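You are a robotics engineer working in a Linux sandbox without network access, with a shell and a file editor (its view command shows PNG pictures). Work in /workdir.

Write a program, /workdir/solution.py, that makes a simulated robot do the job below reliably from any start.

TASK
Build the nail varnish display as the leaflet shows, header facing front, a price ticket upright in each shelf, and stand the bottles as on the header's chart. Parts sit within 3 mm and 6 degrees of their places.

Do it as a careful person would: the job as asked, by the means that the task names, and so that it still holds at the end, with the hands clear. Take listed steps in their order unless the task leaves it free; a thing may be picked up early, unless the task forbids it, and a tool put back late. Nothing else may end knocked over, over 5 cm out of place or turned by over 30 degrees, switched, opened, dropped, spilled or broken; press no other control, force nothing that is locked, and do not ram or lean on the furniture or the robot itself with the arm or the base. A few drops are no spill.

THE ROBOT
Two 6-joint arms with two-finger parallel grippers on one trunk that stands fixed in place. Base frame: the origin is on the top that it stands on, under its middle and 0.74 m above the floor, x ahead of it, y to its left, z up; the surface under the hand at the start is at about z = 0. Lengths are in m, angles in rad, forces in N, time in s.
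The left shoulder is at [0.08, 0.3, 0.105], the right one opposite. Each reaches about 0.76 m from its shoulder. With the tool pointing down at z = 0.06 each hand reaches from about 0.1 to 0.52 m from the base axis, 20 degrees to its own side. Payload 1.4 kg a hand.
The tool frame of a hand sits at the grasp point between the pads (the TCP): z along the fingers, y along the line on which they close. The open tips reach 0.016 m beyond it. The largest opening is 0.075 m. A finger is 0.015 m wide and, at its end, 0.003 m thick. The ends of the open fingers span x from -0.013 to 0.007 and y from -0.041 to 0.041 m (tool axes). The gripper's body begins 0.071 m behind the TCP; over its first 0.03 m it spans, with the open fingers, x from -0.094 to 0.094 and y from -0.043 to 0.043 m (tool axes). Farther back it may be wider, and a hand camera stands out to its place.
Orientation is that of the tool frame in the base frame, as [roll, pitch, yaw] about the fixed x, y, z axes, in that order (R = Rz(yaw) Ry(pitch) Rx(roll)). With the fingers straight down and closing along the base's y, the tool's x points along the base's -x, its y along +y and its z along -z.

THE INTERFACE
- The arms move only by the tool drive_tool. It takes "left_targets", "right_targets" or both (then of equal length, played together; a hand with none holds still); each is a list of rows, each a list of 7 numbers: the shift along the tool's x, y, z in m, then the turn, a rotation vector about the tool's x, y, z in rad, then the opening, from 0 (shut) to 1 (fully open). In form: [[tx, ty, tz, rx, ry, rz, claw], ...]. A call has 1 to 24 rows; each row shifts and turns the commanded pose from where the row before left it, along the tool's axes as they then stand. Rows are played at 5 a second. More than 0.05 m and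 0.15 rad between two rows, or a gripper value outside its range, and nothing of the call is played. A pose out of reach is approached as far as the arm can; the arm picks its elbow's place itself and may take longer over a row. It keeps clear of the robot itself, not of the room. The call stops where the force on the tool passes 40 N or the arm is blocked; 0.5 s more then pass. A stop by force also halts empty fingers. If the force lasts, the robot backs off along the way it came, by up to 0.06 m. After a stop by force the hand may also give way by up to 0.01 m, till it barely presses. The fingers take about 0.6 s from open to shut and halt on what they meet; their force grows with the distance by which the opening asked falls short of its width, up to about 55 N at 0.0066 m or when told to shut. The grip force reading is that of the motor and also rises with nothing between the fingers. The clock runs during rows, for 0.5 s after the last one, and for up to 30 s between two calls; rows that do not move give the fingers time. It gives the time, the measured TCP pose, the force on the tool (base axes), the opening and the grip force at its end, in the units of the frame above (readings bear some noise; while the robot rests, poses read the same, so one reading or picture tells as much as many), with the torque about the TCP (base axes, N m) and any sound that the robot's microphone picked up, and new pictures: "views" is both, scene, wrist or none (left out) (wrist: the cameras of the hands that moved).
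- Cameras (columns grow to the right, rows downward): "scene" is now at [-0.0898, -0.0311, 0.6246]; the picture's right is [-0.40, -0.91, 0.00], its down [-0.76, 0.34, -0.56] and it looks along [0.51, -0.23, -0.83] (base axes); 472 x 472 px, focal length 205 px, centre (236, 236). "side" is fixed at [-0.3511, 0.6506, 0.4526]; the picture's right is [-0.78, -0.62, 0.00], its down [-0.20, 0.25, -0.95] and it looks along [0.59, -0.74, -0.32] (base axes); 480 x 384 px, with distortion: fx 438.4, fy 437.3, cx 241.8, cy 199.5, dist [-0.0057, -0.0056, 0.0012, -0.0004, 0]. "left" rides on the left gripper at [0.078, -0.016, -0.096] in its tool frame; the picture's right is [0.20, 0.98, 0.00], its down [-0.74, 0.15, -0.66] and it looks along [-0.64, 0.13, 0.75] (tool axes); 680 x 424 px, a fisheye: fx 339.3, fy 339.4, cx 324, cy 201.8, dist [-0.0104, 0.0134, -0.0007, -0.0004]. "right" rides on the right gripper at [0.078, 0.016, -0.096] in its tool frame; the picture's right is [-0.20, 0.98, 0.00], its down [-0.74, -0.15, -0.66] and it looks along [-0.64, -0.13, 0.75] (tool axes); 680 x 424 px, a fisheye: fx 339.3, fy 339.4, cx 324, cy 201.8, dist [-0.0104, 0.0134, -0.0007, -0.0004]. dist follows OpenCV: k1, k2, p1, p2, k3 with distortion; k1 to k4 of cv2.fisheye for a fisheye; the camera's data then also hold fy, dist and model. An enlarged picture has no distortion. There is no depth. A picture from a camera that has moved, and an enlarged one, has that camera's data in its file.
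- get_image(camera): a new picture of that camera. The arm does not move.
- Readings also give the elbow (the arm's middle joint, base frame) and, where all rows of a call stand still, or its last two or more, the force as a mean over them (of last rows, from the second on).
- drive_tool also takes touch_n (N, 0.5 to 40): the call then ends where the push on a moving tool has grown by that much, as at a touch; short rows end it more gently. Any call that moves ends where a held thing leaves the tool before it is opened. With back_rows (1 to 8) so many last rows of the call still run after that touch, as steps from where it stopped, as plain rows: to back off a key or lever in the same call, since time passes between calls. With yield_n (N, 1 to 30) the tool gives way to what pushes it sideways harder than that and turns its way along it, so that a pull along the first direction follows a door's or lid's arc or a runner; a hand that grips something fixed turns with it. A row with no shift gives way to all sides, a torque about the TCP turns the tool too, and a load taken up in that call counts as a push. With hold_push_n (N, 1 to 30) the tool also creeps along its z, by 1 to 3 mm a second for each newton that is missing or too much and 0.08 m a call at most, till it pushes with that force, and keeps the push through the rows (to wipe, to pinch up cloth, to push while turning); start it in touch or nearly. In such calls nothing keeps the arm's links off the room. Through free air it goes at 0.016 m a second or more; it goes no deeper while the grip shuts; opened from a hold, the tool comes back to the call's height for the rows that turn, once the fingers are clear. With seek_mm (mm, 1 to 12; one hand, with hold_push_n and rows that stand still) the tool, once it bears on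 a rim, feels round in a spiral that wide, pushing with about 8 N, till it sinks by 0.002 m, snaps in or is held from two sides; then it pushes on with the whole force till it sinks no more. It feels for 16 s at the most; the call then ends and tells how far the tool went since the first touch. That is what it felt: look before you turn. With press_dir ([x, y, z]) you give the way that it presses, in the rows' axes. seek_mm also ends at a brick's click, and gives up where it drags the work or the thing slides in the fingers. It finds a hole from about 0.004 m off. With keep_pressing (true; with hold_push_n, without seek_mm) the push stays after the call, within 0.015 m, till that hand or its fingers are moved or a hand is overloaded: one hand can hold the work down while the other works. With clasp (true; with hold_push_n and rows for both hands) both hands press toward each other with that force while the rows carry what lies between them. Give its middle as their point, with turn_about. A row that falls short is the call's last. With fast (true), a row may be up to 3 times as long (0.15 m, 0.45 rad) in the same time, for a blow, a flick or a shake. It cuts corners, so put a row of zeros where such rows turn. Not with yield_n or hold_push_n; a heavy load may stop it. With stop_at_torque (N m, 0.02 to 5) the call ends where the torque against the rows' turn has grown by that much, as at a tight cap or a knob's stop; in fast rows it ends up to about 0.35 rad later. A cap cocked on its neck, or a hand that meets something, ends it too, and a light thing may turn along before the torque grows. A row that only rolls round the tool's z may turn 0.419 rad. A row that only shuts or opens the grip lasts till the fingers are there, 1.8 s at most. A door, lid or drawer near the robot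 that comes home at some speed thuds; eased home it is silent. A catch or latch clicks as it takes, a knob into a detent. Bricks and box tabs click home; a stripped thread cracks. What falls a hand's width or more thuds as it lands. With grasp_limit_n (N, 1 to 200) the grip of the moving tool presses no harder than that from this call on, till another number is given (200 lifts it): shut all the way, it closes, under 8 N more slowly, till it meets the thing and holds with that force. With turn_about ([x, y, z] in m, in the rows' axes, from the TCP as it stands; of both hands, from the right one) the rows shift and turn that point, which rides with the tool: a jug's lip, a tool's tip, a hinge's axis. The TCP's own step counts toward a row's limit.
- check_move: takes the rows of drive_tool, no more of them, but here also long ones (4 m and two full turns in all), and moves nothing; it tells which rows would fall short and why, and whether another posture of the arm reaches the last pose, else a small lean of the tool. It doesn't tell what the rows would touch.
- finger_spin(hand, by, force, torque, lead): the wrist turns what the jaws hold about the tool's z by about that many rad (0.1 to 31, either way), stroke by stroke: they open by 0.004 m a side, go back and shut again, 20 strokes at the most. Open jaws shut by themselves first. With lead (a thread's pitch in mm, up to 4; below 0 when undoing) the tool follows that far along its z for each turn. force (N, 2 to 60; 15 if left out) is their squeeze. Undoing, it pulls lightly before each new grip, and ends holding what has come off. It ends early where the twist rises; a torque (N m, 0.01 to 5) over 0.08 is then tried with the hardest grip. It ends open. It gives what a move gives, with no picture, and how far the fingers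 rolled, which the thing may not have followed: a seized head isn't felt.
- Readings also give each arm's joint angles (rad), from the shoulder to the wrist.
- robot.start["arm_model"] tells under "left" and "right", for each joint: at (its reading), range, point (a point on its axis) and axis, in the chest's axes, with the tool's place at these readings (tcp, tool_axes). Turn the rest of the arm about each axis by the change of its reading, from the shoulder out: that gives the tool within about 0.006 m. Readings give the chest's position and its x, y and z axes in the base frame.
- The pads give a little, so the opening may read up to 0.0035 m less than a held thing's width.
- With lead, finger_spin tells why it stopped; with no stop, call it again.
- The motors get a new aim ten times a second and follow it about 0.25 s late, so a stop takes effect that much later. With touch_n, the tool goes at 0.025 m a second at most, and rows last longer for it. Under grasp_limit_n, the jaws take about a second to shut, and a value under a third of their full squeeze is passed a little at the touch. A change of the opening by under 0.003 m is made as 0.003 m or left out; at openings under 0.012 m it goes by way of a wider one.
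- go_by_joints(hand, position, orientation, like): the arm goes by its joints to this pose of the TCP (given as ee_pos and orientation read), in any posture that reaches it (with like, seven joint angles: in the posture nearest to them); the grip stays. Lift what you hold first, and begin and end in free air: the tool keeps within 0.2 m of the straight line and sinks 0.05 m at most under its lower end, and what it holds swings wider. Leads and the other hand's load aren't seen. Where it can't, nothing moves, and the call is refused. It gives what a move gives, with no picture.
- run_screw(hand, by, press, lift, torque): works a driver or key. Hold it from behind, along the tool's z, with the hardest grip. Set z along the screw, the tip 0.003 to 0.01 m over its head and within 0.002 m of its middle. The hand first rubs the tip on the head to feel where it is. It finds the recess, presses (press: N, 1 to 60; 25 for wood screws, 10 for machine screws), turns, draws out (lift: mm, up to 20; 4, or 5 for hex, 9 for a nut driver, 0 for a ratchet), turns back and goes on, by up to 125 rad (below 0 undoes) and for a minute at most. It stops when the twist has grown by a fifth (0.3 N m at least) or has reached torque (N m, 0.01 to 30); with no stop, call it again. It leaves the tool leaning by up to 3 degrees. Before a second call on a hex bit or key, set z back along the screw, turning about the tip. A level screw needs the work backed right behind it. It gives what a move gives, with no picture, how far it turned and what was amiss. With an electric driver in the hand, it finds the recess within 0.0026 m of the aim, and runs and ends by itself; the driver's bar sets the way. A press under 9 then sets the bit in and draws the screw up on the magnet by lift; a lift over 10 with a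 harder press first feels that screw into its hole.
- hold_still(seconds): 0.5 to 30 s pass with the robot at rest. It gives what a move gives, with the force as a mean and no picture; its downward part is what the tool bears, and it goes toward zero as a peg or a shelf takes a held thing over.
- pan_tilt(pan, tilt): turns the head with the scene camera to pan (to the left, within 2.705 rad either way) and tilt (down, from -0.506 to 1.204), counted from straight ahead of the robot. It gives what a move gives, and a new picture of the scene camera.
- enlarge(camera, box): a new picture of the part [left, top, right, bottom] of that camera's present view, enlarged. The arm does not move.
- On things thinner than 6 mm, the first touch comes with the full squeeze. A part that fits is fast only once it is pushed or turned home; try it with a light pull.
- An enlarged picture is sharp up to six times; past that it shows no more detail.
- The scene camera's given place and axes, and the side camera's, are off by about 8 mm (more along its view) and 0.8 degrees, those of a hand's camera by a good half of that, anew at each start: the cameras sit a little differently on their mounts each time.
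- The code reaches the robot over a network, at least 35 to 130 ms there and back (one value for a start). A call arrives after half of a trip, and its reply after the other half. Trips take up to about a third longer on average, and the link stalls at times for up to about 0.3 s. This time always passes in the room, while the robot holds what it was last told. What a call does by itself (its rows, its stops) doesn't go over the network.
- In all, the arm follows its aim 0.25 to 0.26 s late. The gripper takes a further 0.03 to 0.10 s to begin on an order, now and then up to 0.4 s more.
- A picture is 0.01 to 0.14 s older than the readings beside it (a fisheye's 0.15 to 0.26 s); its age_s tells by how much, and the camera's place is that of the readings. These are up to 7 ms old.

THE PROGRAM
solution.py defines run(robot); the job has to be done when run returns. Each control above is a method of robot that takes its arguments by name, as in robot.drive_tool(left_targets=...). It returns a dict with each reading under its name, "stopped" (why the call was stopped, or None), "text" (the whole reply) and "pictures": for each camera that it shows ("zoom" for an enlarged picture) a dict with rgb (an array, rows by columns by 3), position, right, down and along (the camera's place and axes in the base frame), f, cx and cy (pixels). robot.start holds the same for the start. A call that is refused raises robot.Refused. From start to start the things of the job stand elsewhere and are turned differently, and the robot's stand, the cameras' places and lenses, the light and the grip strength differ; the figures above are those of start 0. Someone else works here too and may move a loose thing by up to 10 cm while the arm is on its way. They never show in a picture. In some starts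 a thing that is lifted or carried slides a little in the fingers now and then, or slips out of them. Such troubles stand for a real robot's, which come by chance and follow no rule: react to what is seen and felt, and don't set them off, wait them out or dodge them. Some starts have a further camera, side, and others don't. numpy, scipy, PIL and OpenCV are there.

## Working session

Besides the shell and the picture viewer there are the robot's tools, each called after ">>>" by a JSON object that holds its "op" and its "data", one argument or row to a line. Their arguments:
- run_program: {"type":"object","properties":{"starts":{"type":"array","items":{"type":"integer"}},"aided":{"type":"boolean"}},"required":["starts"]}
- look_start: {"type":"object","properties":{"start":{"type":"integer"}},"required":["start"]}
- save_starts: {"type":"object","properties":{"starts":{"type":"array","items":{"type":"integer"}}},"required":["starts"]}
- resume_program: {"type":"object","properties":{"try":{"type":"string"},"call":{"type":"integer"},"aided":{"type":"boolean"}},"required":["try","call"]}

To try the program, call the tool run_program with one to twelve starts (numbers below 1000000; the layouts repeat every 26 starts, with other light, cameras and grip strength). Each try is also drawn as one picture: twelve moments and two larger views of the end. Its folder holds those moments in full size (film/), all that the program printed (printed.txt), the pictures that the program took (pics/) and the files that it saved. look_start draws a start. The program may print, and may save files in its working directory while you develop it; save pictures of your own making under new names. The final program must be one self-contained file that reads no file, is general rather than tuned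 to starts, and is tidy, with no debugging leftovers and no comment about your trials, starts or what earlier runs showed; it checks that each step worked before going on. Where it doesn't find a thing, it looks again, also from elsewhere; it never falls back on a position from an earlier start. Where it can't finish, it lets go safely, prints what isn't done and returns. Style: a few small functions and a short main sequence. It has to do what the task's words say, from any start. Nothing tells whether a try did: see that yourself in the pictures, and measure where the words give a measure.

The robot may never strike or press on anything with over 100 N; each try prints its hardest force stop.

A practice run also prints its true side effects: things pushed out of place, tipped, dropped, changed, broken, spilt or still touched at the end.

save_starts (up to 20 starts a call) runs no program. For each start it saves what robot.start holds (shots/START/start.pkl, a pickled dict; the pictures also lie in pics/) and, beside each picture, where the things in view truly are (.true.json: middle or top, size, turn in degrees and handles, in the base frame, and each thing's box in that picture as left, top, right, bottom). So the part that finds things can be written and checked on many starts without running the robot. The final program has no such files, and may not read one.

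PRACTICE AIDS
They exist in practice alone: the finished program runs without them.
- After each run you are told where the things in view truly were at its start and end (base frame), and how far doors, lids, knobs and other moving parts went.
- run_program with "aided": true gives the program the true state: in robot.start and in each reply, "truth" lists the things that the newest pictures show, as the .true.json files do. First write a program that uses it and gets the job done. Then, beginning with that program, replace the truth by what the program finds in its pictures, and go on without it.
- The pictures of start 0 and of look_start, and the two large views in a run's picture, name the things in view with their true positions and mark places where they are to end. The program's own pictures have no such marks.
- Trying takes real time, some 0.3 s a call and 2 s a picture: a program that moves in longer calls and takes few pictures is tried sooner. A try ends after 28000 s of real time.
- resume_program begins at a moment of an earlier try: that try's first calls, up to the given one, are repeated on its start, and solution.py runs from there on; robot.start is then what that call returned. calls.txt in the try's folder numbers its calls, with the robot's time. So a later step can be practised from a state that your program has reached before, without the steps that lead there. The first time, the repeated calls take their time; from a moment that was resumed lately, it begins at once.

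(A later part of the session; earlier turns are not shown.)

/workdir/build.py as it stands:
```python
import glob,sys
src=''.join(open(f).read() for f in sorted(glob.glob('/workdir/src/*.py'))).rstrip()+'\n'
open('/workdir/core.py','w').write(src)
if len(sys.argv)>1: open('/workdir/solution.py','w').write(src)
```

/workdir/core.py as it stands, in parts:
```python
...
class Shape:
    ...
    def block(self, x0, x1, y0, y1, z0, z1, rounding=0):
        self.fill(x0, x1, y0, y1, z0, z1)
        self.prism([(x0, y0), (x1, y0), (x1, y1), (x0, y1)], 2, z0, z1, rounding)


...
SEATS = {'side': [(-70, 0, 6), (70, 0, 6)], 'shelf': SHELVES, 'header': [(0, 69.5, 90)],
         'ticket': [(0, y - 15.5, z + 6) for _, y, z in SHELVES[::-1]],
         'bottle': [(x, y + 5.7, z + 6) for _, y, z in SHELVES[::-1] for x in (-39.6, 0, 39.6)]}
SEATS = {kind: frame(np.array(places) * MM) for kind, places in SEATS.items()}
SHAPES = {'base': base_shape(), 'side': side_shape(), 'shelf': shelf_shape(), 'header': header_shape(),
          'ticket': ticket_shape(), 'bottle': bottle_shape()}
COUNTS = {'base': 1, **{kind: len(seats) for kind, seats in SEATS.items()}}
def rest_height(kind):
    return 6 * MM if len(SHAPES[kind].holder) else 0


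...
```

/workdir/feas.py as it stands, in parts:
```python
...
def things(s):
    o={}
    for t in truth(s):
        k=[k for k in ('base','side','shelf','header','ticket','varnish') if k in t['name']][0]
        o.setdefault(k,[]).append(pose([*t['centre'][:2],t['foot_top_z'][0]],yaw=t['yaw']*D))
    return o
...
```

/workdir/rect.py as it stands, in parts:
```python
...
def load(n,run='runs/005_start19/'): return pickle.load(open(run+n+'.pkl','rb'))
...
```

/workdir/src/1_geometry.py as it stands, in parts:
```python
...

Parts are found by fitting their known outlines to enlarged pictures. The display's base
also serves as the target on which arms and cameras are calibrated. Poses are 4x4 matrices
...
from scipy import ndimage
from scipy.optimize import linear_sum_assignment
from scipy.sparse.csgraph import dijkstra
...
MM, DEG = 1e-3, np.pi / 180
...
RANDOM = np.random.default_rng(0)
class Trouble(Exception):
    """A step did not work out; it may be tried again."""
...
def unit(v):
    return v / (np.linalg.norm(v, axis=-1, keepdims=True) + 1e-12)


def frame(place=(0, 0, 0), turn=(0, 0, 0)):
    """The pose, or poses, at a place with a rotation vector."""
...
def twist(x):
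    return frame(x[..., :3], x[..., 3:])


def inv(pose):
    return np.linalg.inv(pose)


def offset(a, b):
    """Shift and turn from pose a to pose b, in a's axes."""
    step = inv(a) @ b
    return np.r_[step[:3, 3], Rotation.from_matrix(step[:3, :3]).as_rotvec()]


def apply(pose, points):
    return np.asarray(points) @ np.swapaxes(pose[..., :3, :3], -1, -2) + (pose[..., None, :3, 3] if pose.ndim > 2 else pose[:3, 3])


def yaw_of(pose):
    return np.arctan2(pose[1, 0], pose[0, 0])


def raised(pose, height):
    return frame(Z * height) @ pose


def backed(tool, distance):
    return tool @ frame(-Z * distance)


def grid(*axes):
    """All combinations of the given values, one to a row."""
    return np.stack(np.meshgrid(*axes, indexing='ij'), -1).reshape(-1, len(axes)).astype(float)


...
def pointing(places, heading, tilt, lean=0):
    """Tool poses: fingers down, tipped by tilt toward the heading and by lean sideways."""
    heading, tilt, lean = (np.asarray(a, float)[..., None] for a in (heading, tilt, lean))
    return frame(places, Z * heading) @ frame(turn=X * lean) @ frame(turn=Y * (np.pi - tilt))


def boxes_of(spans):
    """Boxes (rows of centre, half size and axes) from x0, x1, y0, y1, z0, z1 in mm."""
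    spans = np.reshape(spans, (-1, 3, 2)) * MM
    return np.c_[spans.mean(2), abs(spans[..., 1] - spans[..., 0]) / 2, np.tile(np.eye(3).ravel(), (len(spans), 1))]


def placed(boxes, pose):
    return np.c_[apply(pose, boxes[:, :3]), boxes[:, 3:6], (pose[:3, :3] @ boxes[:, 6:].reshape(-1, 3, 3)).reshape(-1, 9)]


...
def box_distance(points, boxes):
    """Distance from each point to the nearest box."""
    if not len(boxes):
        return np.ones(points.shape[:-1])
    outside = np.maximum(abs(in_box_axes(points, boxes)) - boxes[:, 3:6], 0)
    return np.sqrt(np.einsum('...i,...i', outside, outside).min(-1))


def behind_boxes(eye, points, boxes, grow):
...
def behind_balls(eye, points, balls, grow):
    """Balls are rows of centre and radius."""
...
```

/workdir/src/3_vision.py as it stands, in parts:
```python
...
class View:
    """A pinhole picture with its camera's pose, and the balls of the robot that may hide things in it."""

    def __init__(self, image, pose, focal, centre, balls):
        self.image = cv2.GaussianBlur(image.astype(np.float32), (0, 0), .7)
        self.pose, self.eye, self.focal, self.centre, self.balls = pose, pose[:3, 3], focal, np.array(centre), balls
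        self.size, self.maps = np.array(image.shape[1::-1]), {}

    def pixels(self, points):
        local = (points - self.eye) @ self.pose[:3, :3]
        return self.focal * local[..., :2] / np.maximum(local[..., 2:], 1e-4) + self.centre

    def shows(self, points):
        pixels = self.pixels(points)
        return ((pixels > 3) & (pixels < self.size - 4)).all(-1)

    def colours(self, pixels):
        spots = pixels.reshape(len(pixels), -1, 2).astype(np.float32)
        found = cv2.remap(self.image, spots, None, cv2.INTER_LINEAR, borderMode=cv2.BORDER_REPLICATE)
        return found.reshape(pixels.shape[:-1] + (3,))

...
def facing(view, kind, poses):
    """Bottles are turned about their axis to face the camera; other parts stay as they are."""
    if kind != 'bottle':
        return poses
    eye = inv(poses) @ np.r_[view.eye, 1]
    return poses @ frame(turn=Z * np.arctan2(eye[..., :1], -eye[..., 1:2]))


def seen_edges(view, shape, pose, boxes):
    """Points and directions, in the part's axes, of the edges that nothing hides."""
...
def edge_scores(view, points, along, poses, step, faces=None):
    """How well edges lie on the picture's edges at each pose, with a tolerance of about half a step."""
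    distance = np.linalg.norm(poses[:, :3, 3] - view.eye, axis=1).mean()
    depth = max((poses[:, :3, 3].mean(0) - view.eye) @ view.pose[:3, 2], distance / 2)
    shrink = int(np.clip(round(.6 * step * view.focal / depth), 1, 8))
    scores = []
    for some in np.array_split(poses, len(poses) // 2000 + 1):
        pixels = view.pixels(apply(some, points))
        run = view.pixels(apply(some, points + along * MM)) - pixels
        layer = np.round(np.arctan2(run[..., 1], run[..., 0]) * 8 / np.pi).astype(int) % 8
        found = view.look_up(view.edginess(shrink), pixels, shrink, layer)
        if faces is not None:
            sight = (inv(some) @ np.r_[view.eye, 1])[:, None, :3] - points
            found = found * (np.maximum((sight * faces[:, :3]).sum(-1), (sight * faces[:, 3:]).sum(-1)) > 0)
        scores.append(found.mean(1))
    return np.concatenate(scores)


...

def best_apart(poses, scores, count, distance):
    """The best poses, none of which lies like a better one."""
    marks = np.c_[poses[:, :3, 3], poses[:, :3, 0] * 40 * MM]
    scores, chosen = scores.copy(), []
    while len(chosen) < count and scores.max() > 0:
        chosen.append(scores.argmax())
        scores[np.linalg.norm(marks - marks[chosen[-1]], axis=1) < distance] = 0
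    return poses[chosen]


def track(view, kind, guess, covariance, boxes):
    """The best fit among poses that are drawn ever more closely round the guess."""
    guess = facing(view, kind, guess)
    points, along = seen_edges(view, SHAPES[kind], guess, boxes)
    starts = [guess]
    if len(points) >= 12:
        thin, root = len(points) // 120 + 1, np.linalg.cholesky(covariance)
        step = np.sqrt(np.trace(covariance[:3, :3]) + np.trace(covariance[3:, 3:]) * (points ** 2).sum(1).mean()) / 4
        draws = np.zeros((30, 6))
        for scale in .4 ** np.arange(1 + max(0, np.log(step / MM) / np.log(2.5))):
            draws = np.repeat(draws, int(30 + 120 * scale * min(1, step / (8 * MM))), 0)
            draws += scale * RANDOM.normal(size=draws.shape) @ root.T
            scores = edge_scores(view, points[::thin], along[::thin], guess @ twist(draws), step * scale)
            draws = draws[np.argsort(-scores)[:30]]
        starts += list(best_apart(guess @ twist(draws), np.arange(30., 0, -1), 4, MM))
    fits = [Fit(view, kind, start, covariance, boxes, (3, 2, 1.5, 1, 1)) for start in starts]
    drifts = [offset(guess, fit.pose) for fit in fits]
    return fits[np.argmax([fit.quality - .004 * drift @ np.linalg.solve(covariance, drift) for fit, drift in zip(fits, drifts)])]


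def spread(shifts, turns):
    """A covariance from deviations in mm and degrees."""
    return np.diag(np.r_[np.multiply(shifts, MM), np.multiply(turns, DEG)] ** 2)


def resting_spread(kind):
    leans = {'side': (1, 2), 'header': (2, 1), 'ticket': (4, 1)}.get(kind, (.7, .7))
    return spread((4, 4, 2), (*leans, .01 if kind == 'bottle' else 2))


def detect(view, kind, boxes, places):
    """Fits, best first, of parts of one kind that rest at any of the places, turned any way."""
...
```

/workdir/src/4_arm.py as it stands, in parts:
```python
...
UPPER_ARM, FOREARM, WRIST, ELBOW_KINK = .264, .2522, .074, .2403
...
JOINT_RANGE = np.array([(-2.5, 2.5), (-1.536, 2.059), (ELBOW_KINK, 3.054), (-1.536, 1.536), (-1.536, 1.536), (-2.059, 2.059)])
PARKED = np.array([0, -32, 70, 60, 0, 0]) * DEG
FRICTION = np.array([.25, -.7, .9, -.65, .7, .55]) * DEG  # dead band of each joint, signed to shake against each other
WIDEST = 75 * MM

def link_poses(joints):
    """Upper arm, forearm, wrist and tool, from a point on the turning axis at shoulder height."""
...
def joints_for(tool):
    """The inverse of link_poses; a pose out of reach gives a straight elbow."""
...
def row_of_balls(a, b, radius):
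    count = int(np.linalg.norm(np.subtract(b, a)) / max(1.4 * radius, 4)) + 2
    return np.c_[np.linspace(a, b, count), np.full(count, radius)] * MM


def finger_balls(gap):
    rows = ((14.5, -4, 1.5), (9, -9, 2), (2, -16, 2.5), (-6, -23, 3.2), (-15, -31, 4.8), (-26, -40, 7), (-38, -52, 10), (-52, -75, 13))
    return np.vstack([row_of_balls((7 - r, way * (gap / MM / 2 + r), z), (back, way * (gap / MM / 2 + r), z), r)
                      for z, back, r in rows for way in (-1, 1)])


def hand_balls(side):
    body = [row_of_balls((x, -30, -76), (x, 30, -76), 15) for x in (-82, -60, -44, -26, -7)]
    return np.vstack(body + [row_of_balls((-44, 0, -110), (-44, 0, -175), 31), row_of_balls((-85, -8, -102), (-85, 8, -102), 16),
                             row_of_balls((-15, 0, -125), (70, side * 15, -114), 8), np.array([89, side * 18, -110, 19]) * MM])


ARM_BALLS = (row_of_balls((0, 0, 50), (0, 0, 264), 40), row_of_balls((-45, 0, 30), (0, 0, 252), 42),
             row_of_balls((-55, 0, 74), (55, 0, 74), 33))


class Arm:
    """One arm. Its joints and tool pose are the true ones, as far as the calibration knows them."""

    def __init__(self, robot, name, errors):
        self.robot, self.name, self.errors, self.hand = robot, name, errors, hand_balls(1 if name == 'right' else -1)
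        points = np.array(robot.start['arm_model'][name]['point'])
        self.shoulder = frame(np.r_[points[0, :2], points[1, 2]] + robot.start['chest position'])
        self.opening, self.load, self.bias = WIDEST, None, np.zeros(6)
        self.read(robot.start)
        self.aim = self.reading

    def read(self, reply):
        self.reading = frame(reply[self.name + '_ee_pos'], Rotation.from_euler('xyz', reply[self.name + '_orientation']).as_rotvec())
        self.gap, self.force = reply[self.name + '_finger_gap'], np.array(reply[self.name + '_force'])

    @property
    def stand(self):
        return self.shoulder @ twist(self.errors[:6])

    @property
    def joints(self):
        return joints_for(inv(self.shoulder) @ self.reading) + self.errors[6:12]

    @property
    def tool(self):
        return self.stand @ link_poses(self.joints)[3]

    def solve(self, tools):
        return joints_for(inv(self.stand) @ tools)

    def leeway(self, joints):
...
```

```bash
cd /workdir; python3 - <<'EOF'
p='src/1_geometry.py';s=open(p).read()
s=s.replace('''def yaw_of(pose):''','''def restated(covariance, pose):
    """A covariance of small shifts and turns, carried from a pose's own axes to those that the pose is given in."""
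    axes = pose[:3, :3]
    carry = np.block([[axes, np.cross(pose[:3, 3], axes.T).T], [0 * axes, axes]])
    return carry @ covariance @ carry.T


def yaw_of(pose):''')
s=s.replace('''def raised(pose, height):''','''def distance(a, b):
    return np.linalg.norm(a[..., :3, 3] - b[..., :3, 3], axis=-1)


def raised(pose, height):''')
s=s.replace('''def backed(tool, distance):
    return tool @ frame(-Z * distance)''','''def backed(tool, way):
    return tool @ frame(-Z * way)''')
open(p,'w').write(s)
p='src/3_vision.py';s=open(p).read()
s=s.replace('''    distance = np.linalg.norm(poses[:, :3, 3] - view.eye, axis=1).mean()
    depth = max((poses[:, :3, 3].mean(0) - view.eye) @ view.pose[:3, 2], distance / 2)
''','''    depth = max((poses[:, :3, 3].mean(0) - view.eye) @ view.pose[:3, 2], distance(poses, view.pose).mean() / 2)
''')
s=s.replace("def best_apart(poses, scores, count, distance):","def best_apart(poses, scores, count, apart):").replace("axis=1) < distance] = 0","axis=1) < apart] = 0")
s=s.replace('''    guess = facing(view, kind, guess)
    points, along = seen_edges(view, SHAPES[kind], guess, boxes)
    starts = [guess]''','''    turned_back = inv(facing(view, kind, guess)) @ guess
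    guess, covariance = guess @ inv(turned_back), restated(covariance, turned_back)
    points, along = seen_edges(view, SHAPES[kind], guess, boxes)
    starts = [guess]''')
s=s.replace('''    return fits[np.argmax([fit.quality - .004 * drift @ np.linalg.solve(covariance, drift) for fit, drift in zip(fits, drifts)])]
''','''    best = fits[np.argmax([fit.quality - .004 * drift @ np.linalg.solve(covariance, drift) for fit, drift in zip(fits, drifts)])]
    best.pose = best.pose @ turned_back
    return best
''')
open(p,'w').write(s)

p='src/4_arm.py';s=open(p).read()
a=s.index('def finger_balls');
s=s[:a]+'''def hand_balls(side):
    """The gripper's body, its motor and the camera on its stalk."""
    body = [row_of_balls((x, -29, -76), (x, 29, -76), 15) for x in (-82, -60, -44, -26, -7)]
    return np.vstack(body + [row_of_balls((-44, 0, -110), (-44, 0, -175), 31), row_of_balls((-85, -8, -102), (-85, 8, -102), 16),
                             row_of_balls((-15, 0, -125), (70, side * 15, -114), 8), np.array([89, side * 18, -110, 19]) * MM])


FINGER_ROWS = ((14.5, -4, 1.5), (9, -9, 2), (2, -16, 2.5), (-6, -23, 3.2), (-15, -31, 4.8), (-26, -40, 7), (-38, -52, 10), (-52, -75, 13))
FINGER_BALLS = np.vstack([row_of_balls((7 - r, way * r, z), (back, way * r, z), r) for z, back, r in FINGER_ROWS for way in (-1, 1)])
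ARM_BALLS = (row_of_balls((0, 0, -60), (0, 0, 0), 50), row_of_balls((0, 0, 50), (0, 0, 264), 40),
             row_of_balls((-45, 0, 30), (0, 0, 252), 42), row_of_balls((-55, 0, 74), (55, 0, 74), 33))
STAND_BALLS, INNER_BALLS = len(ARM_BALLS[0]), sum(map(len, ARM_BALLS))


class Arm:
    """One arm. Its joints and tool pose are the true ones, as far as the calibration knows them.

    The errors are six numbers each for its stand, its camera's mount, its joints, and the joints' passing play.
    """

    def __init__(self, robot, name, errors):
        self.robot, self.name, self.errors, self.hand = robot, name, errors, hand_balls(1 if name == 'right' else -1)
        points = np.array(robot.start['arm_model'][name]['point'])
        self.shoulder = frame(np.r_[points[0, :2], points[1, 2]] + robot.start['chest position'])
        self.opening, self.load, self.hold, self.bias, self.calibrated = WIDEST, None, None, np.zeros(6), False
        self.read(robot.start)
        self.aim = self.reading

    def read(self, reply):
        self.reading = frame(reply[self.name + '_ee_pos'], Rotation.from_euler('xyz', reply[self.name + '_orientation']).as_rotvec())
        self.gap, self.force = reply[self.name + '_finger_gap'], np.array(reply[self.name + '_force'])
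        if self.load:
            self.load.pose = self.tool @ self.hold

    @property
    def stand(self):
        return self.shoulder @ twist(self.errors[:6])

    @property
    def misreading(self):
        return self.errors[12:18] + self.errors[18:]

    @property
    def joints(self):
        return joints_for(inv(self.shoulder) @ self.reading) + self.misreading

    @property
    def aimed(self):
        return joints_for(inv(self.shoulder) @ self.aim) + self.misreading - self.bias

    @property
    def tool(self):
        return self.tool_at(self.joints)

    def tool_at(self, joints):
        return self.stand @ link_poses(joints)[3]

    def solve(self, tools):
        return joints_for(inv(self.stand) @ tools)

    def leeway(self, joints):
        """How far, in rad, the joints are from their stops, from a straight elbow and from a wrist over the shoulder."""
        read = joints - self.misreading
        slopes = np.sin(np.cumsum(read[..., 1:4], -1) - [0, ELBOW_KINK, 0])
        straight = (np.minimum(joints, read)[..., 2] - ELBOW_KINK - .15) / 2
        room = np.minimum(read - JOINT_RANGE[:, 0], JOINT_RANGE[:, 1] - read).min(-1)
        return np.minimum(np.minimum(room, straight), 4 * slopes @ [UPPER_ARM, FOREARM, WRIST])

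    def balls(self, joints, gap, laden=False):
        """Centres and radii of balls that cover the stand, the arm, the hand, the load if asked, and the fingers."""
        links = [self.stand @ pose for pose in link_poses(joints)]
        tool = links[-1]
        parts = [*zip([np.broadcast_to(self.stand, tool.shape)] + links, ARM_BALLS + (self.hand,)), (tool, FINGER_BALLS)]
        if laden and self.load:
            parts.insert(-1, (tool @ self.hold, SHAPES[self.load.kind].balls))
        centres = [apply(pose, balls[:, :3]) for pose, balls in parts]
        centres[-1] += np.sign(FINGER_BALLS[:, 1:2]) * (np.asarray(gap)[..., None] / 2 * tool[..., :3, 1])[..., None, :]
        return np.concatenate(centres, -2), np.concatenate([balls[:, 3] for _, balls in parts])

    def true_camera(self, given):
        """The true pose of a hand camera's picture, from the pose that came with it."""
        lens = frame(apply(inv(self.reading), given[:3, 3]))
        return self.tool @ lens @ twist(self.errors[6:12]) @ inv(lens) @ inv(self.reading) @ given

    def play(self, path, **options):
        """Sends one row for each set of joints."""
        aims = self.shoulder @ link_poses(np.array(path) + self.bias - self.misreading)[3]
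        for first in range(0, len(aims), 24):
            rows = []
            for aim in aims[first:first + 24]:
                rows.append([*map(float, offset(self.aim, aim)), float(np.clip(self.opening / WIDEST, 0, 1))])
                self.aim = aim
            reply = self.robot.drive_tool(**{self.name + '_targets': rows}, **options)
            self.read(reply)
            if reply['stopped']:
                self.aim = self.reading
                raise Trouble(f'{self.name} arm: {reply["stopped"]}')

    def glide(self, path, shake=1.):
        """Follows a path. A shake on every joint takes the friction out of them; it fades at the end."""
        sizes = np.broadcast_to(shake, len(path))
        sizes = np.r_[sizes[0] / 2, sizes[1:], sizes[-1] * np.array([.85, .7, .55, .4] if sizes[-1] else []), 0, 0]
        path = np.array([*path] + [path[-1]] * (len(sizes) - len(path)))
        self.play(path + (2.7 * sizes * (-1) ** np.arange(len(path)))[:, None] * FRICTION)

    def line(self, start, end, step):
        """Joints along the straight way between two tool poses."""
        move = offset(start, end)
        count = int(np.hypot(np.linalg.norm(move[:3]), .2 * np.linalg.norm(move[3:])) / step) + 1
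        return self.solve(start @ twist(np.linspace(0, 1, count + 1)[1:, None] * move))

    def settle(self, goal, tolerance=MM, tries=3):
        """Glides to a tool pose nearby and learns the bias that brings the joints exactly there."""
        for _ in range(tries):
            self.glide([*self.line(self.tool, goal, 5 * MM), *[self.solve(goal)] * 3])
            miss = offset(self.tool, goal)
            if np.linalg.norm(miss[:3]) + .05 * np.linalg.norm(miss[3:]) < tolerance:
                break
            self.bias = np.clip(self.bias + .8 * (self.solve(goal) - self.joints), -6 * DEG, 6 * DEG)

    def grip(self, opening, **options):
        self.opening = opening
        self.play([self.aimed] * 3, **options)


'''
open(p,'w').write(s)
EOF
cat > src/5_world.py <<'EOF'
# ---------------------------------------------------------------- what the robot knows

TABLE = (0, .75, -.95, .65)  # the stretch of x and y that is surveyed
MAST = boxes_of((-45, 45, -45, 45, 0, 700))
GOOD_FIT, LOST_FIT = .55, .35


class Thing:
    """A part, with the holder that it came in and, once it is built in, the number of its seat."""

    def __init__(self, kind, pose):
        self.kind, self.pose, self.seat, self.colours = kind, pose, None, []
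        self.holder = placed(SHAPES[kind].holder, pose)

    @property
    def boxes(self):
        return placed(SHAPES[self.kind].boxes, self.pose)

    def rest_at(self, pose):
        self.pose, self.holder = pose, placed(SHAPES[self.kind].holder, self.levelled(pose))

    def levelled(self, pose):
        return frame([*pose[:2, 3], rest_height(self.kind)], Z * yaw_of(pose))


def camera_pose(picture):
    axes = np.c_[picture['right'], picture['down'], picture['along']]
    return frame(picture['position'], Rotation.from_matrix(axes).as_rotvec())


def lens_matrix(picture):
    return np.array([[picture['f'], 0, picture['cx'] - .5], [0, picture['f'], picture['cy'] - .5], [0, 0, 1]])


def table_mosaic(robot, balls):
    """Enlarged pieces of the scene camera's picture, joined into a view straight down with 1 mm to a pixel."""
    whole = robot.get_image(camera='scene')['pictures']['scene']
    eye, side = np.array(whole['position']), whole['rgb'].shape[1] // 4
    pose, lens = frame(eye, np.pi * unit(X - Y)), dict(f=eye[2] / MM, cx=(TABLE[3] - eye[1]) / MM, cy=800 - eye[0] / MM)
    wide = View(whole['rgb'], camera_pose(whole), lens_matrix(whole), balls)
    table = grid(np.arange(.05, TABLE[1], .02), np.arange(*TABLE[2:], .02), [0])
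    corners = np.unique(wide.pixels(table[wide.shows(table)]) // side, axis=0).astype(int) * side
    pieces = [robot.enlarge(camera='scene', box=[x, y, x + side, y + side])['pictures']['zoom'] for x, y in corners.tolist()]
    mosaic = None
    for piece in [whole] + pieces:
        warp = lens_matrix(piece) @ camera_pose(piece)[:3, :3].T @ pose[:3, :3] @ inv(lens_matrix(lens))
        image = np.dstack([piece['rgb'], np.ones(piece['rgb'].shape[:2])]).astype(np.float32)
        image = cv2.warpPerspective(image, warp, (1600, 900), flags=cv2.INTER_LINEAR | cv2.WARP_INVERSE_MAP)
        image, covered = image[..., :3], image[..., 3] > .999
        if mosaic is None:
            mosaic = image
        elif covered.any():
            mosaic[covered] = image[covered] * mosaic[covered].mean() / image[covered].mean()
    return View(mosaic, pose, lens_matrix(lens), balls)


class Room:
    """Everything that is no part of the job, as tall as it could be from how it covers the bare table in the mosaic."""
    CELL, CORNER = 10 * MM, np.array([-.3, TABLE[2], 0])

    def __init__(self, view):
        self.view, self.fields = view, {}
        self.floor = grid(np.arange(*TABLE[:2], 5 * MM), np.arange(*TABLE[2:], 5 * MM), [0]).reshape(150, -1, 3)
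        hue, saturation, value = cv2.split(cv2.cvtColor(view.colours(view.pixels(self.floor)), cv2.COLOR_RGB2HSV))
        tints = np.dstack([np.cos(hue * DEG), np.sin(hue * DEG)]) * saturation[..., None]
        middle = (self.floor[..., 0] < .5) & (abs(self.floor[..., 1]) < .4)
        usual = np.median(tints[middle], 0)
        bare = np.linalg.norm(tints - usual, axis=-1) < .35 * np.linalg.norm(usual)
        self.bare = ndimage.median_filter(bare & (value > .35 * np.median(value[middle])), 3)
        self.armed = behind_balls(view.eye, self.floor.reshape(-1, 3), view.balls, 25 * MM).reshape(bare.shape)

    def places(self, reach, boxes):
        """Points of the table, 3 mm apart, that are within reach of where it is bare or hidden by the boxes."""
        near = ndimage.distance_transform_edt(~self.free_floor(boxes)) * 5 * MM <= reach
        points = grid(np.arange(.02, TABLE[1], 3 * MM), np.arange(*TABLE[2:], 3 * MM), [0])
        return points[self.on_floor(near, points)]

    def free_floor(self, boxes):
        hidden = self.armed | behind_boxes(self.view.eye, self.floor.reshape(-1, 3), boxes, 14 * MM).reshape(self.bare.shape)
        return self.bare[tuple(ndimage.distance_transform_edt(hidden, return_distances=False, return_indices=True))]

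    def on_floor(self, mask, points):
        cells = np.round((points[..., :2] - self.floor[0, 0, :2]) / (5 * MM)).astype(int) + 1
        return np.pad(mask, 1)[np.clip(cells[..., 0], 1, len(mask) + 1), np.clip(cells[..., 1], 0, mask.shape[1] + 1)]

    def rebuild(self, boxes, arms):
        """For each arm, a field of distances to the room, the mast and the other arm where that is parked."""
        cells = self.CORNER + self.CELL * grid(range(115), range(160), range(60)).reshape(115, 160, 60, 3)
        eye, ahead = self.view.eye, np.clip(cells, [.04, -1, 0], [1, 1, .5])
        covered = ~self.on_floor(self.free_floor(boxes), eye + (ahead - eye) * eye[2] / (eye[2] - ahead[..., 2:]))
        filled = np.logical_and.accumulate(covered, 2) | (box_distance(cells, MAST) == 0)
        for arm, other in (arms, arms[::-1]):
            taken = filled.copy()
            for centre, radius in zip(*other.balls(PARKED, WIDEST)):
                i, j, k = (slice(max(0, n - 6), n + 7) for n in np.round((centre - self.CORNER) / self.CELL).astype(int))
                taken[i, j, k] |= np.linalg.norm(cells[i, j, k] - centre, axis=-1) < radius + self.CELL
            self.fields[arm.name] = (ndimage.distance_transform_edt(~taken) - .5).astype(np.float32) * self.CELL

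    def clearance(self, arm, points):
        cells = np.moveaxis((points - self.CORNER) / self.CELL, -1, 0)
        return ndimage.map_coordinates(self.fields[arm.name], cells, order=1, mode='nearest')


class World:
    """The things, the room and the arms, with a Kalman filter over the arms' errors and the place of the display's base."""

    def __init__(self, robot):
        self.robot, self.things, self.holders, self.room = robot, [], boxes_of(()), None
        self.errors, self.covariance = np.zeros(54), np.zeros((54, 54))
        self.arms = [Arm(robot, name, self.errors[24 * k:24 * k + 24]) for k, name in enumerate(('left', 'right'))]
        own = block_diag(spread((7,) * 3, (.5,) * 3), spread((4,) * 3, (1,) * 3), np.eye(6) * (2.2 * DEG) ** 2)
        self.covariance[:42, :42] = block_diag(own, np.zeros((6, 6)), own)
        stands = np.r_[0:6, 24:30]
        shared = np.vstack([np.block([[np.eye(3), -np.cross(arm.shoulder[:3, 3], np.eye(3)).T], [np.zeros((3, 3)), np.eye(3)]])
                            for arm in self.arms])
        self.covariance[np.ix_(stands, stands)] += shared @ spread((10, 10, 3), (1.4, 1.4, 1)) @ shared.T

    def of(self, kind):
        return [thing for thing in self.things if thing.kind == kind]

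    def loose(self, kind):
        return [thing for thing in self.of(kind) if thing.seat is None]

    def missing(self):
        return [kind for kind, count in COUNTS.items() if len(self.of(kind)) < count]

    @property
    def base(self):
        return self.of('base')[0]

    def boxes(self, *without):
        return np.vstack([self.holders] + [thing.holder for thing in self.things]
                         + [thing.boxes for thing in self.things if thing not in without])

    def robot_balls(self):
        return np.vstack([np.column_stack(arm.balls(arm.joints, arm.gap)) for arm in self.arms])

    def survey(self):
        """Finds the things and the room with the scene camera, while the arms are parked."""
        view = table_mosaic(self.robot, self.robot_balls())
        self.room = Room(view)
        self.observe(view)
        self.discover(view)
        self.map_room()

    def map_room(self):
        plates = [placed(boxes_of((-115, 115, -45, 45, -105, -100)), arm.shoulder) for arm in self.arms]
        self.room.rebuild(np.vstack([self.boxes(), MAST, *plates]), self.arms)

    def look(self, arm):
        """Takes a picture with a hand's camera and learns from it; gives the view and each thing's fit."""
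        picture = self.robot.enlarge(camera=arm.name, box=[112, 0, 536, 424])['pictures']['zoom']
        given = camera_pose(picture)
        self.forget(24 * self.arms.index(arm) + 18, np.eye(6) * (.12 * DEG) ** 2)
        view = View(picture['rgb'], arm.true_camera(given), lens_matrix(picture), self.robot_balls())
        fits = {}
        if self.of('base') and arm.load is not self.base:
            fits[self.base] = self.calibrate(arm, given, view)
            view.pose, view.balls = arm.true_camera(given), self.robot_balls()
        if arm.load:
            slide = restated(spread((3, 1, 3), (1, 3, 1)), inv(arm.hold))
            fit = fits[arm.load] = track(view, arm.load.kind, arm.tool @ arm.hold, slide, self.boxes(arm.load))
            if fit.quality > LOST_FIT:
                arm.load.pose, arm.hold = fit.pose, inv(arm.tool) @ fit.pose
        if arm.calibrated:
            fits.update(self.observe(view, *fits))
        return view, fits

    def forget(self, first, covariance):
        """Starts six of the filter's numbers afresh."""
        part = slice(first, first + 6)
        self.errors[part] = self.covariance[part] = self.covariance[:, part] = 0
        self.covariance[part, part] = covariance

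    def calibrate(self, arm, given, view):
        """Corrects the arm's errors and the base's place from where the base appears in the view."""
        def miss(errors):
            self.errors[:] = errors
            return offset(self.base.pose @ twist(errors[48:]), arm.true_camera(given) @ seen)

        seen, errors = inv(view.pose) @ self.base.pose, self.errors.copy()
        slopes = np.array([miss(errors + step) for step in 1e-5 * np.eye(len(errors))]).T / 1e-5
        self.errors[:] = errors
        self.covariance[48:, 48:] += spread((.2, .2, 0), (0, 0, .1))
        expected = slopes @ self.covariance @ slopes.T
        fit = track(view, 'base', self.base.pose, expected + spread((3, 3, 1), (.3, .3, 1)), self.boxes(self.base))
        if fit.quality < GOOD_FIT or fit.seen < .05:
            return fit
        seen = inv(view.pose) @ fit.pose
        if miss(errors) @ np.linalg.solve(expected + fit.covariance, miss(errors)) > 30:
            self.covariance[48:, 48:] += spread((5, 5, 0), (0, 0, 2))
        gain = self.covariance @ slopes.T @ inv(slopes @ self.covariance @ slopes.T + fit.covariance)
        for _ in range(3):
            now = self.errors.copy()
            self.errors[:] = errors - gain @ (miss(now) - slopes @ (now - errors))
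        self.covariance -= gain @ slopes @ self.covariance
        self.covariance = (self.covariance + self.covariance.T) / 2
        self.move_base(self.base.pose @ twist(self.errors[48:]))
        self.errors[48:] = 0
        return fit

    def move_base(self, pose):
        change = pose @ inv(self.base.pose)
        for thing in self.things:
            if thing.kind == 'base' or thing.seat is not None:
                thing.pose = change @ thing.pose

    def observe(self, view, *without):
        """Fits every thing that should be in view; a loose one that is plainly not there is forgotten."""
        fits, loads = {}, [arm.load for arm in self.arms]
        for thing in [thing for thing in self.things if thing not in (*without, *loads)]:
            if thing.seat is None:
                guess, covariance = thing.levelled(thing.pose), resting_spread(thing.kind)
            else:
                guess, covariance = self.base.pose @ SEATS[thing.kind][thing.seat], spread((1.2, 1.2, 1.2), (1, 1, .7))
            fit = fits[thing] = track(view, thing.kind, guess, covariance, self.boxes(thing))
            if fit.quality > GOOD_FIT and fit.seen > .1 and thing.kind != 'base':
                thing.pose = fit.pose
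                if thing.seat is None:
                    thing.rest_at(fit.pose)
                self.note_colours(view, thing)
            elif fit.quality < LOST_FIT and fit.seen > .3 and thing.seat is None:
                self.things.remove(thing)
        return fits

    def discover(self, view):
        """Searches the view for the things that are not yet known."""
        for kind in sorted(self.missing(), key=('base', 'header', 'side', 'ticket', 'bottle', 'shelf').index):
            places = self.room.places(.1 if kind == 'base' else .04, self.boxes())
            for fit in detect(view, kind, self.boxes(), places[view.shows(places)]):
                thing = Thing(kind, fit.pose)
                others = np.vstack([boxes_of(())] + [other.boxes for other in self.things])
                apart = box_distance(apply(fit.pose, SHAPES[kind].balls[:, :3]), others) > SHAPES[kind].balls[:, 3]
                if fit.quality > GOOD_FIT and fit.seen > .2 and apart.all() and kind in self.missing():
                    thing.rest_at(thing.levelled(fit.pose))
                    self.things.append(thing)
                    self.note_colours(view, thing)

    def note_colours(self, view, thing):
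        pass


EOF
python3 - <<'EOF'
p='/workdir/src/3_vision.py';s=open(p).read()
s=s.replace('''    def __init__(self, image, pose, focal, centre, balls):
        self.image = cv2.GaussianBlur(image.astype(np.float32), (0, 0), .7)
        self.pose, self.eye, self.focal, self.centre, self.balls = pose, pose[:3, 3], focal, np.array(centre), balls
        self.size, self.maps = np.array(image.shape[1::-1]), {}
''','''    def __init__(self, image, pose, lens, balls):
        self.image = cv2.GaussianBlur(image.astype(np.float32), (0, 0), .7)
        self.pose, self.focal, self.centre, self.balls = pose, lens[0, 0], lens[:2, 2], balls
        self.size, self.maps = np.array(image.shape[1::-1]), {}

    @property
    def eye(self):
        return self.pose[:3, 3]
''')
open(p,'w').write(s)
p='/workdir/src/1_geometry.py';s=open(p).read()
s=s.replace("from scipy.optimize","from scipy.linalg import block_diag\nfrom scipy.optimize")
open(p,'w').write(s)
EOF
cat > src/6_planner.py <<'EOF'
# ---------------------------------------------------------------- paths

LEVERS = np.array([.4, .4, .3, .2, .15, .1])  # about how far each joint moves the hand, in m per rad


def clearance(world, arm, joints, gap, boxes, laden=False):
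    """The least free space round the arm for each set of joints."""
    centres, radii = arm.balls(joints, gap, laden)
    inner, outer = centres[..., :INNER_BALLS - 5, :], centres[..., INNER_BALLS:, :]
    apart = (outer ** 2).sum(-1)[..., None] + (inner ** 2).sum(-1)[..., None, :] - 2 * outer @ np.swapaxes(inner, -1, -2)
    own = ((np.sqrt(np.maximum(apart, 0)) - radii[:INNER_BALLS - 5]).min(-1) - radii[INNER_BALLS:]).min(-1) - 10 * MM
    centres, radii = centres[..., STAND_BALLS:, :], radii[STAND_BALLS:]
    free = np.minimum(world.room.clearance(arm, centres), centres[..., 2])
    low = centres[..., 2] - radii < (boxes[:, 2] + (abs(boxes[:, 12:]) * boxes[:, 3:6]).sum(1)).max() + 50 * MM
    free[low] = np.minimum(free[low], box_distance(centres[low], boxes))
    return np.minimum((free - radii).min(-1), own)


def between(a, b, step):
    return np.linspace(a, b, int(np.linalg.norm((b - a) * LEVERS) / step) + 2)


def route(world, arm, goal):
    """Corners of a way through joint space that keeps its distance from everything, as far as its ends allow."""
    def room(joints):
        return clearance(world, arm, joints, max(arm.gap, arm.opening), boxes, True)

    def passable(joints):
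        away = np.linalg.norm((joints[:, None] - ends) * LEVERS, axis=-1)
        needed = np.minimum(margin, (room(ends) - 2 * MM + away * margin / .12).min(1))
        return (room(joints) > needed) & (arm.leeway(joints) > min(0, arm.leeway(ends).min() - DEG))

    boxes, ends = world.boxes(arm.load), np.array([arm.aimed, goal])
    tools = arm.tool_at(ends)
    exits = np.vstack([arm.solve(move(tools, way)) for move in (raised, backed) for way in (.02, .05, .1)]
                      + [ends - np.array([0, 1, 0, 0, 0, 0]) * lift * DEG for lift in (5, 12, 25, 40)])
    for margin, count in zip(np.array([25, 22, 14, 8]) * MM * (1 if arm.calibrated else 2.5), (0, 150, 300, 400)):
        along = ends[0] + np.clip(RANDOM.uniform(-.5, 1.5, (count, 1)), 0, 1) * (ends[1] - ends[0])
        nodes = np.vstack([exits, along + RANDOM.normal([0, -.7, 0, 0, 0, 0], 1, (count, 6)) * RANDOM.uniform(.03, .6, (count, 1))])
        nodes = np.vstack([ends, nodes[passable(nodes)]])
        costs, cleared = np.linalg.norm((nodes[:, None] - nodes) * LEVERS, axis=-1) + .02, set()
        for _ in range(120):
            before, chain = dijkstra(costs, indices=1, return_predecessors=True)[1], [0]
            if before[0] < 0:
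                break
            while chain[-1] != 1:
                chain.append(before[chain[-1]])
            for a, b in zip(chain, chain[1:]):
                if (a, b) not in cleared and not passable(between(nodes[a], nodes[b], .6 * margin)).all():
                    costs[a, b] = costs[b, a] = 0
                    break
                cleared.add((a, b))
            else:
                return nodes[chain]
    raise Trouble(f'no free way for the {arm.name} arm')


def travel(world, arm, goal):
    """Takes the arm to these joints: briskly in the open, slowly and without friction where it is tight."""
    other = world.arms[arm is world.arms[0]]
    if abs(other.aimed - PARKED).max() > 15 * DEG:
        raise AssertionError('other arm not parked')
    corners = route(world, arm, goal)
    path = np.vstack([between(a, b, 4 * MM)[:-1] for a, b in zip(corners, corners[1:])] + [goal])
    room = clearance(world, arm, path, max(arm.gap, arm.opening), world.boxes(arm.load), True)
    room = ndimage.minimum_filter1d(room, 9)
    tools = arm.tool_at(path)
    steps = abs(np.array([offset(a, b) for a, b in zip(tools, tools[1:])]))
    pace = np.clip(room[1:] / (50 * MM), .12, 1) * (.5 if arm.load and arm.load.kind == 'base' else 1)
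    rows = np.maximum(np.linalg.norm(steps[:, :3], axis=1) / .04, np.linalg.norm(steps[:, 3:], axis=1) / .125) / pace
    rows = np.r_[0, np.cumsum(np.maximum(rows, abs(np.diff(path, axis=0)).max(1) / .15))]
    picks = np.interp(np.linspace(0, rows[-1], int(rows[-1]) + 2)[1:], rows, np.arange(len(path)))
    arm.glide(np.array([np.interp(picks, np.arange(len(path)), joint) for joint in path.T]).T,
              1. * (room[picks.astype(int)] < 18 * MM))


def viewpoint(world, arm, points, reach, away_from=()):
    """Joints from which the hand's camera sees most of the points from about that far, unlike any in away_from."""
    count, boxes = 4000, world.boxes(arm.load)
    tools = pointing(np.zeros(3), *(RANDOM.uniform(*limits, count) * DEG for limits in ((-150, 150), (-20, 80), (-45, 45))))
    sight = RANDOM.normal([-.47, 0, .88], [.05, .12, 0], (count, 3)) * reach * RANDOM.uniform(.85, 1.25, (count, 1))
    tools[:, :3, 3] = points.mean(0) - (tools[:, :3, :3] @ (LENS + sight)[..., None])[..., 0]
    joints = arm.solve(tools)
    joints = joints[arm.leeway(joints) > 8 * DEG][:400]
    joints = joints[clearance(world, arm, joints, arm.gap, boxes, True) > (30 if arm.calibrated else 70) * MM][:80]
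    if not len(joints):
        return None
    eyes = arm.tool_at(joints) @ np.r_[LENS, 1]
    scores = np.array([1 - behind_boxes(eye[:3], points, boxes, -MM).mean() for eye in eyes]) + .3 * unit(eyes[:, :3] - points.mean(0))[:, 2]
    if len(away_from):
        scores += .5 * np.linalg.norm(joints[:, None] - away_from, axis=-1).min(1)
    return joints[np.argmax(scores - .4 * np.linalg.norm((joints - arm.joints) * LEVERS, axis=1))]


EOF
sed -i 's/^WIDEST = 75 \* MM/WIDEST, LENS = 75 * MM, np.array([.078, 0, -.096])/' src/4_arm.py
cat > src/8_job.py <<'EOF'
# ---------------------------------------------------------------- the job

def fold(arm):
    """Lifts an arm from where it starts and folds it away."""
    start = arm.aimed
    lifted = start + np.array([0, -15, 10, 5, 0, 0]) * DEG
    corners = [start, lifted, np.r_[start[0], PARKED[1:]], PARKED]
    arm.glide(np.vstack([between(a, b, 22 * MM)[1:] for a, b in zip(corners, corners[1:])]), 0)


def take_up(world, arm):
    """Makes this arm the working one: parks the other, and calibrates this one on first use."""
    for other in world.arms:
        if other is not arm and abs(other.aimed - PARKED).max() > 10 * DEG:
            travel(world, other, PARKED)
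    visited, target, good = [], apply(world.base.pose, grid((-.06, .06), (-.06, .06), [.03])), 0
    for reach in () if arm.calibrated else (.33, .33, .3, .25, .25, .3, .22, .22, .4, .45, .5, .5):
        joints = viewpoint(world, arm, target, reach, visited)
        if joints is not None and good < 8:
            visited.append(joints)
            travel(world, arm, joints)
            good += world.look(arm)[1][world.base].quality > GOOD_FIT
            arm.calibrated = good > 3
    if not arm.calibrated:
        raise Trouble(f'the {arm.name} arm could not be calibrated')


EOF
python3 build.py && python3 -c "import core"
```

```text
(no output)
```

```bash
cd /workdir; cat > dbg.py <<'EOF'
import pickle,time,glob,sys,os
from core import *
import core
np.set_printoptions(precision=3,suppress=True,linewidth=200)
def draw(view,kind,pose,im,boxes=boxes_of(()),col=(0,255,0),scale=1):
    pose=facing(view,kind,pose)
    P,_=seen_edges(view,SHAPES[kind],pose,boxes)
    for u in view.pixels(apply(pose,P)): cv2.circle(im,tuple(((u+.5)*scale*16-8).astype(int).tolist()),10,col,-1,cv2.LINE_AA,4)
def bgr(view): return np.clip(view.image,0,255).astype(np.uint8)[...,::-1].copy()
def stack(ims,cols):
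    h=max(i.shape[0] for i in ims);w=max(i.shape[1] for i in ims);W=np.zeros((h*((len(ims)+cols-1)//cols),w*cols,3),np.uint8)
    for k,i in enumerate(ims): W[k//cols*h:k//cols*h+i.shape[0],k%cols*w:k%cols*w+i.shape[1]]=i
    return W
def fmt(x): return ' '.join('%.1f'%v for v in np.r_[x[:3]/MM,x[3:]/DEG])
def pp(T): return '(%.0f %.0f %.0f y%.0f)'%(*T[:3,3]/MM,yaw_of(T)/DEG)
def kind_of(name): return [k for k,n in (('base','base'),('side','side'),('shelf','shelf'),('header','header'),('ticket','ticket'),('bottle','varnish')) if n in name][0]
def true_pose(t): return frame([*t['centre'][:2],t['foot_top_z'][0]],Z*t['yaw']*DEG)
def save_world(w,name,calls=0):
    import copy
    r=w.robot;w.robot=None
    for a in w.arms: a.robot=None
    room=w.room;w.room=copy.copy(room);w.room.fields={};w.room.view=copy.copy(room.view);w.room.view.maps={};w.room.view.image=np.clip(room.view.image,0,255).astype(np.uint8)
    pickle.dump(w,open(name,'wb'));w.robot=r;w.room=room
    for a in w.arms: a.robot=r
def load_world(name,robot=None):
    w=pickle.load(open(name,'rb'));w.robot=robot;w.room.view.image=w.room.view.image.astype(np.float32)
    for k,a in enumerate(w.arms): a.robot=robot;a.errors=w.errors[24*k:24*k+24]
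    w.map_room();return w
EOF
cat > dev.py <<'EOF'
"""dev hooks: log.txt, overlays in looks/, checkpoints"""
from dbg import *
T0=time.time();S=dict(calls=0,t=0,n=0,truth=None)
def log(*a): print('%4.0f %4.0f c%d'%(time.time()-T0,S['t'],S['calls']),*a,file=open('log.txt','a'))
class Rob:
    def __init__(s,r): s.r=r;s.start=r.start;s.Refused=r.Refused
    def __getattr__(s,n):
        def f(**k):
            S['calls']+=1;d=getattr(s.r,n)(**k);S['t']=d.get('time_s',S['t'])
            if d.get('truth'): S['truth']=d['truth']
            if d.get('stopped'): log('STOPPED',d['stopped'])
            for l in d['text'].splitlines():
                if 'sound' in l.lower() or 'heard' in l.lower(): log('TEXT',l)
            S['last']=d
            return d
        return f
def overlay(w,view,fits,name):
    im=bgr(view)
    for t,f in fits.items():
        if f.seen>0:
            draw(view,t.kind,f.pose,im,w.boxes(t),(0,255,0) if f.quality>GOOD_FIT else (0,0,255))
    os.makedirs('looks',exist_ok=True);cv2.imwrite('looks/'+name+'.jpg',im)
_look=World.look
def look(w,arm,*a,**k):
    before=list(w.things);pre=dict(things=[(t.kind,t.pose,t.seat) for t in w.things],hold=arm.hold,tool=arm.tool)
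    view,fits=_look(w,arm,*a,**k);S['n']+=1;name='%03d'%S['n']
    overlay(w,view,fits,name)
    pickle.dump(dict(rgb=cv2.imencode('.png',S['last']['pictures']['zoom']['rgb'])[1],pose=view.pose,focal=view.focal,centre=view.centre,balls=view.balls,pre=pre,fits=[(t.kind,f.pose,f.quality,t.seat,t is arm.load) for t,f in fits.items()],boxes=[w.boxes(t) for t in fits],truth=S['truth'],tool=arm.tool),open('looks/'+name+'.pkl','wb'))
    log('look',name,arm.name,' '.join('%s%s:%.2f/%.2f'%(t.kind[:2],'*' if t is arm.load else '' if t.seat is None else t.seat,f.quality,f.seen) for t,f in fits.items() if f.seen>.05),'LOST '+' '.join(t.kind for t in before if t not in w.things) if len(w.things)<len(before) else '')
    return view,fits
World.look=look
_survey=World.survey
def survey(w):
    _survey(w);v=w.room.view;im=bgr(v)
    for t in w.things: draw(v,t.kind,t.pose,im,w.boxes(t))
    S['n']+=1;os.makedirs('looks',exist_ok=True);cv2.imwrite('looks/%03ds.jpg'%S['n'],im);log('survey missing',w.missing())
World.survey=survey
def compare(w,truth):
    out=[]
    for t in truth:
        k=kind_of(t['name']);P=true_pose(t);c=w.of(k)
        if c:
            b=min(c,key=lambda x:distance(x.pose,P));d=(b.pose[:3,3]-P[:3,3])/MM;out.append('%s(%.0f,%.0f)'%(k[:2],d[0],d[1]))
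    log('err',' '.join(out))
EOF
cat > solution.py <<'EOF'
import sys;sys.path.insert(0,'/workdir')
from dev import *
def run(robot):
    r=Rob(robot);w=World(r)
    for a in w.arms: fold(a)
    w.survey();tr=robot.start.get('truth',[]);compare(w,tr);pickle.dump(tr,open('truth.pkl','wb'))
    save_world(w,'w0.pkl')
    for a in w.arms[::-1]:
        try: take_up(w,a)
        except Trouble as e: log('TROUBLE',e)
        log(a.name,fmt(a.errors[:6]),'|',fmt(a.errors[6:12]),'|',a.errors[12:18]/DEG,a.errors[18:]/DEG)
        compare(w,tr)
    save_world(w,'w1.pkl');log('done',w.missing())
EOF
```

```text
(no output)
```

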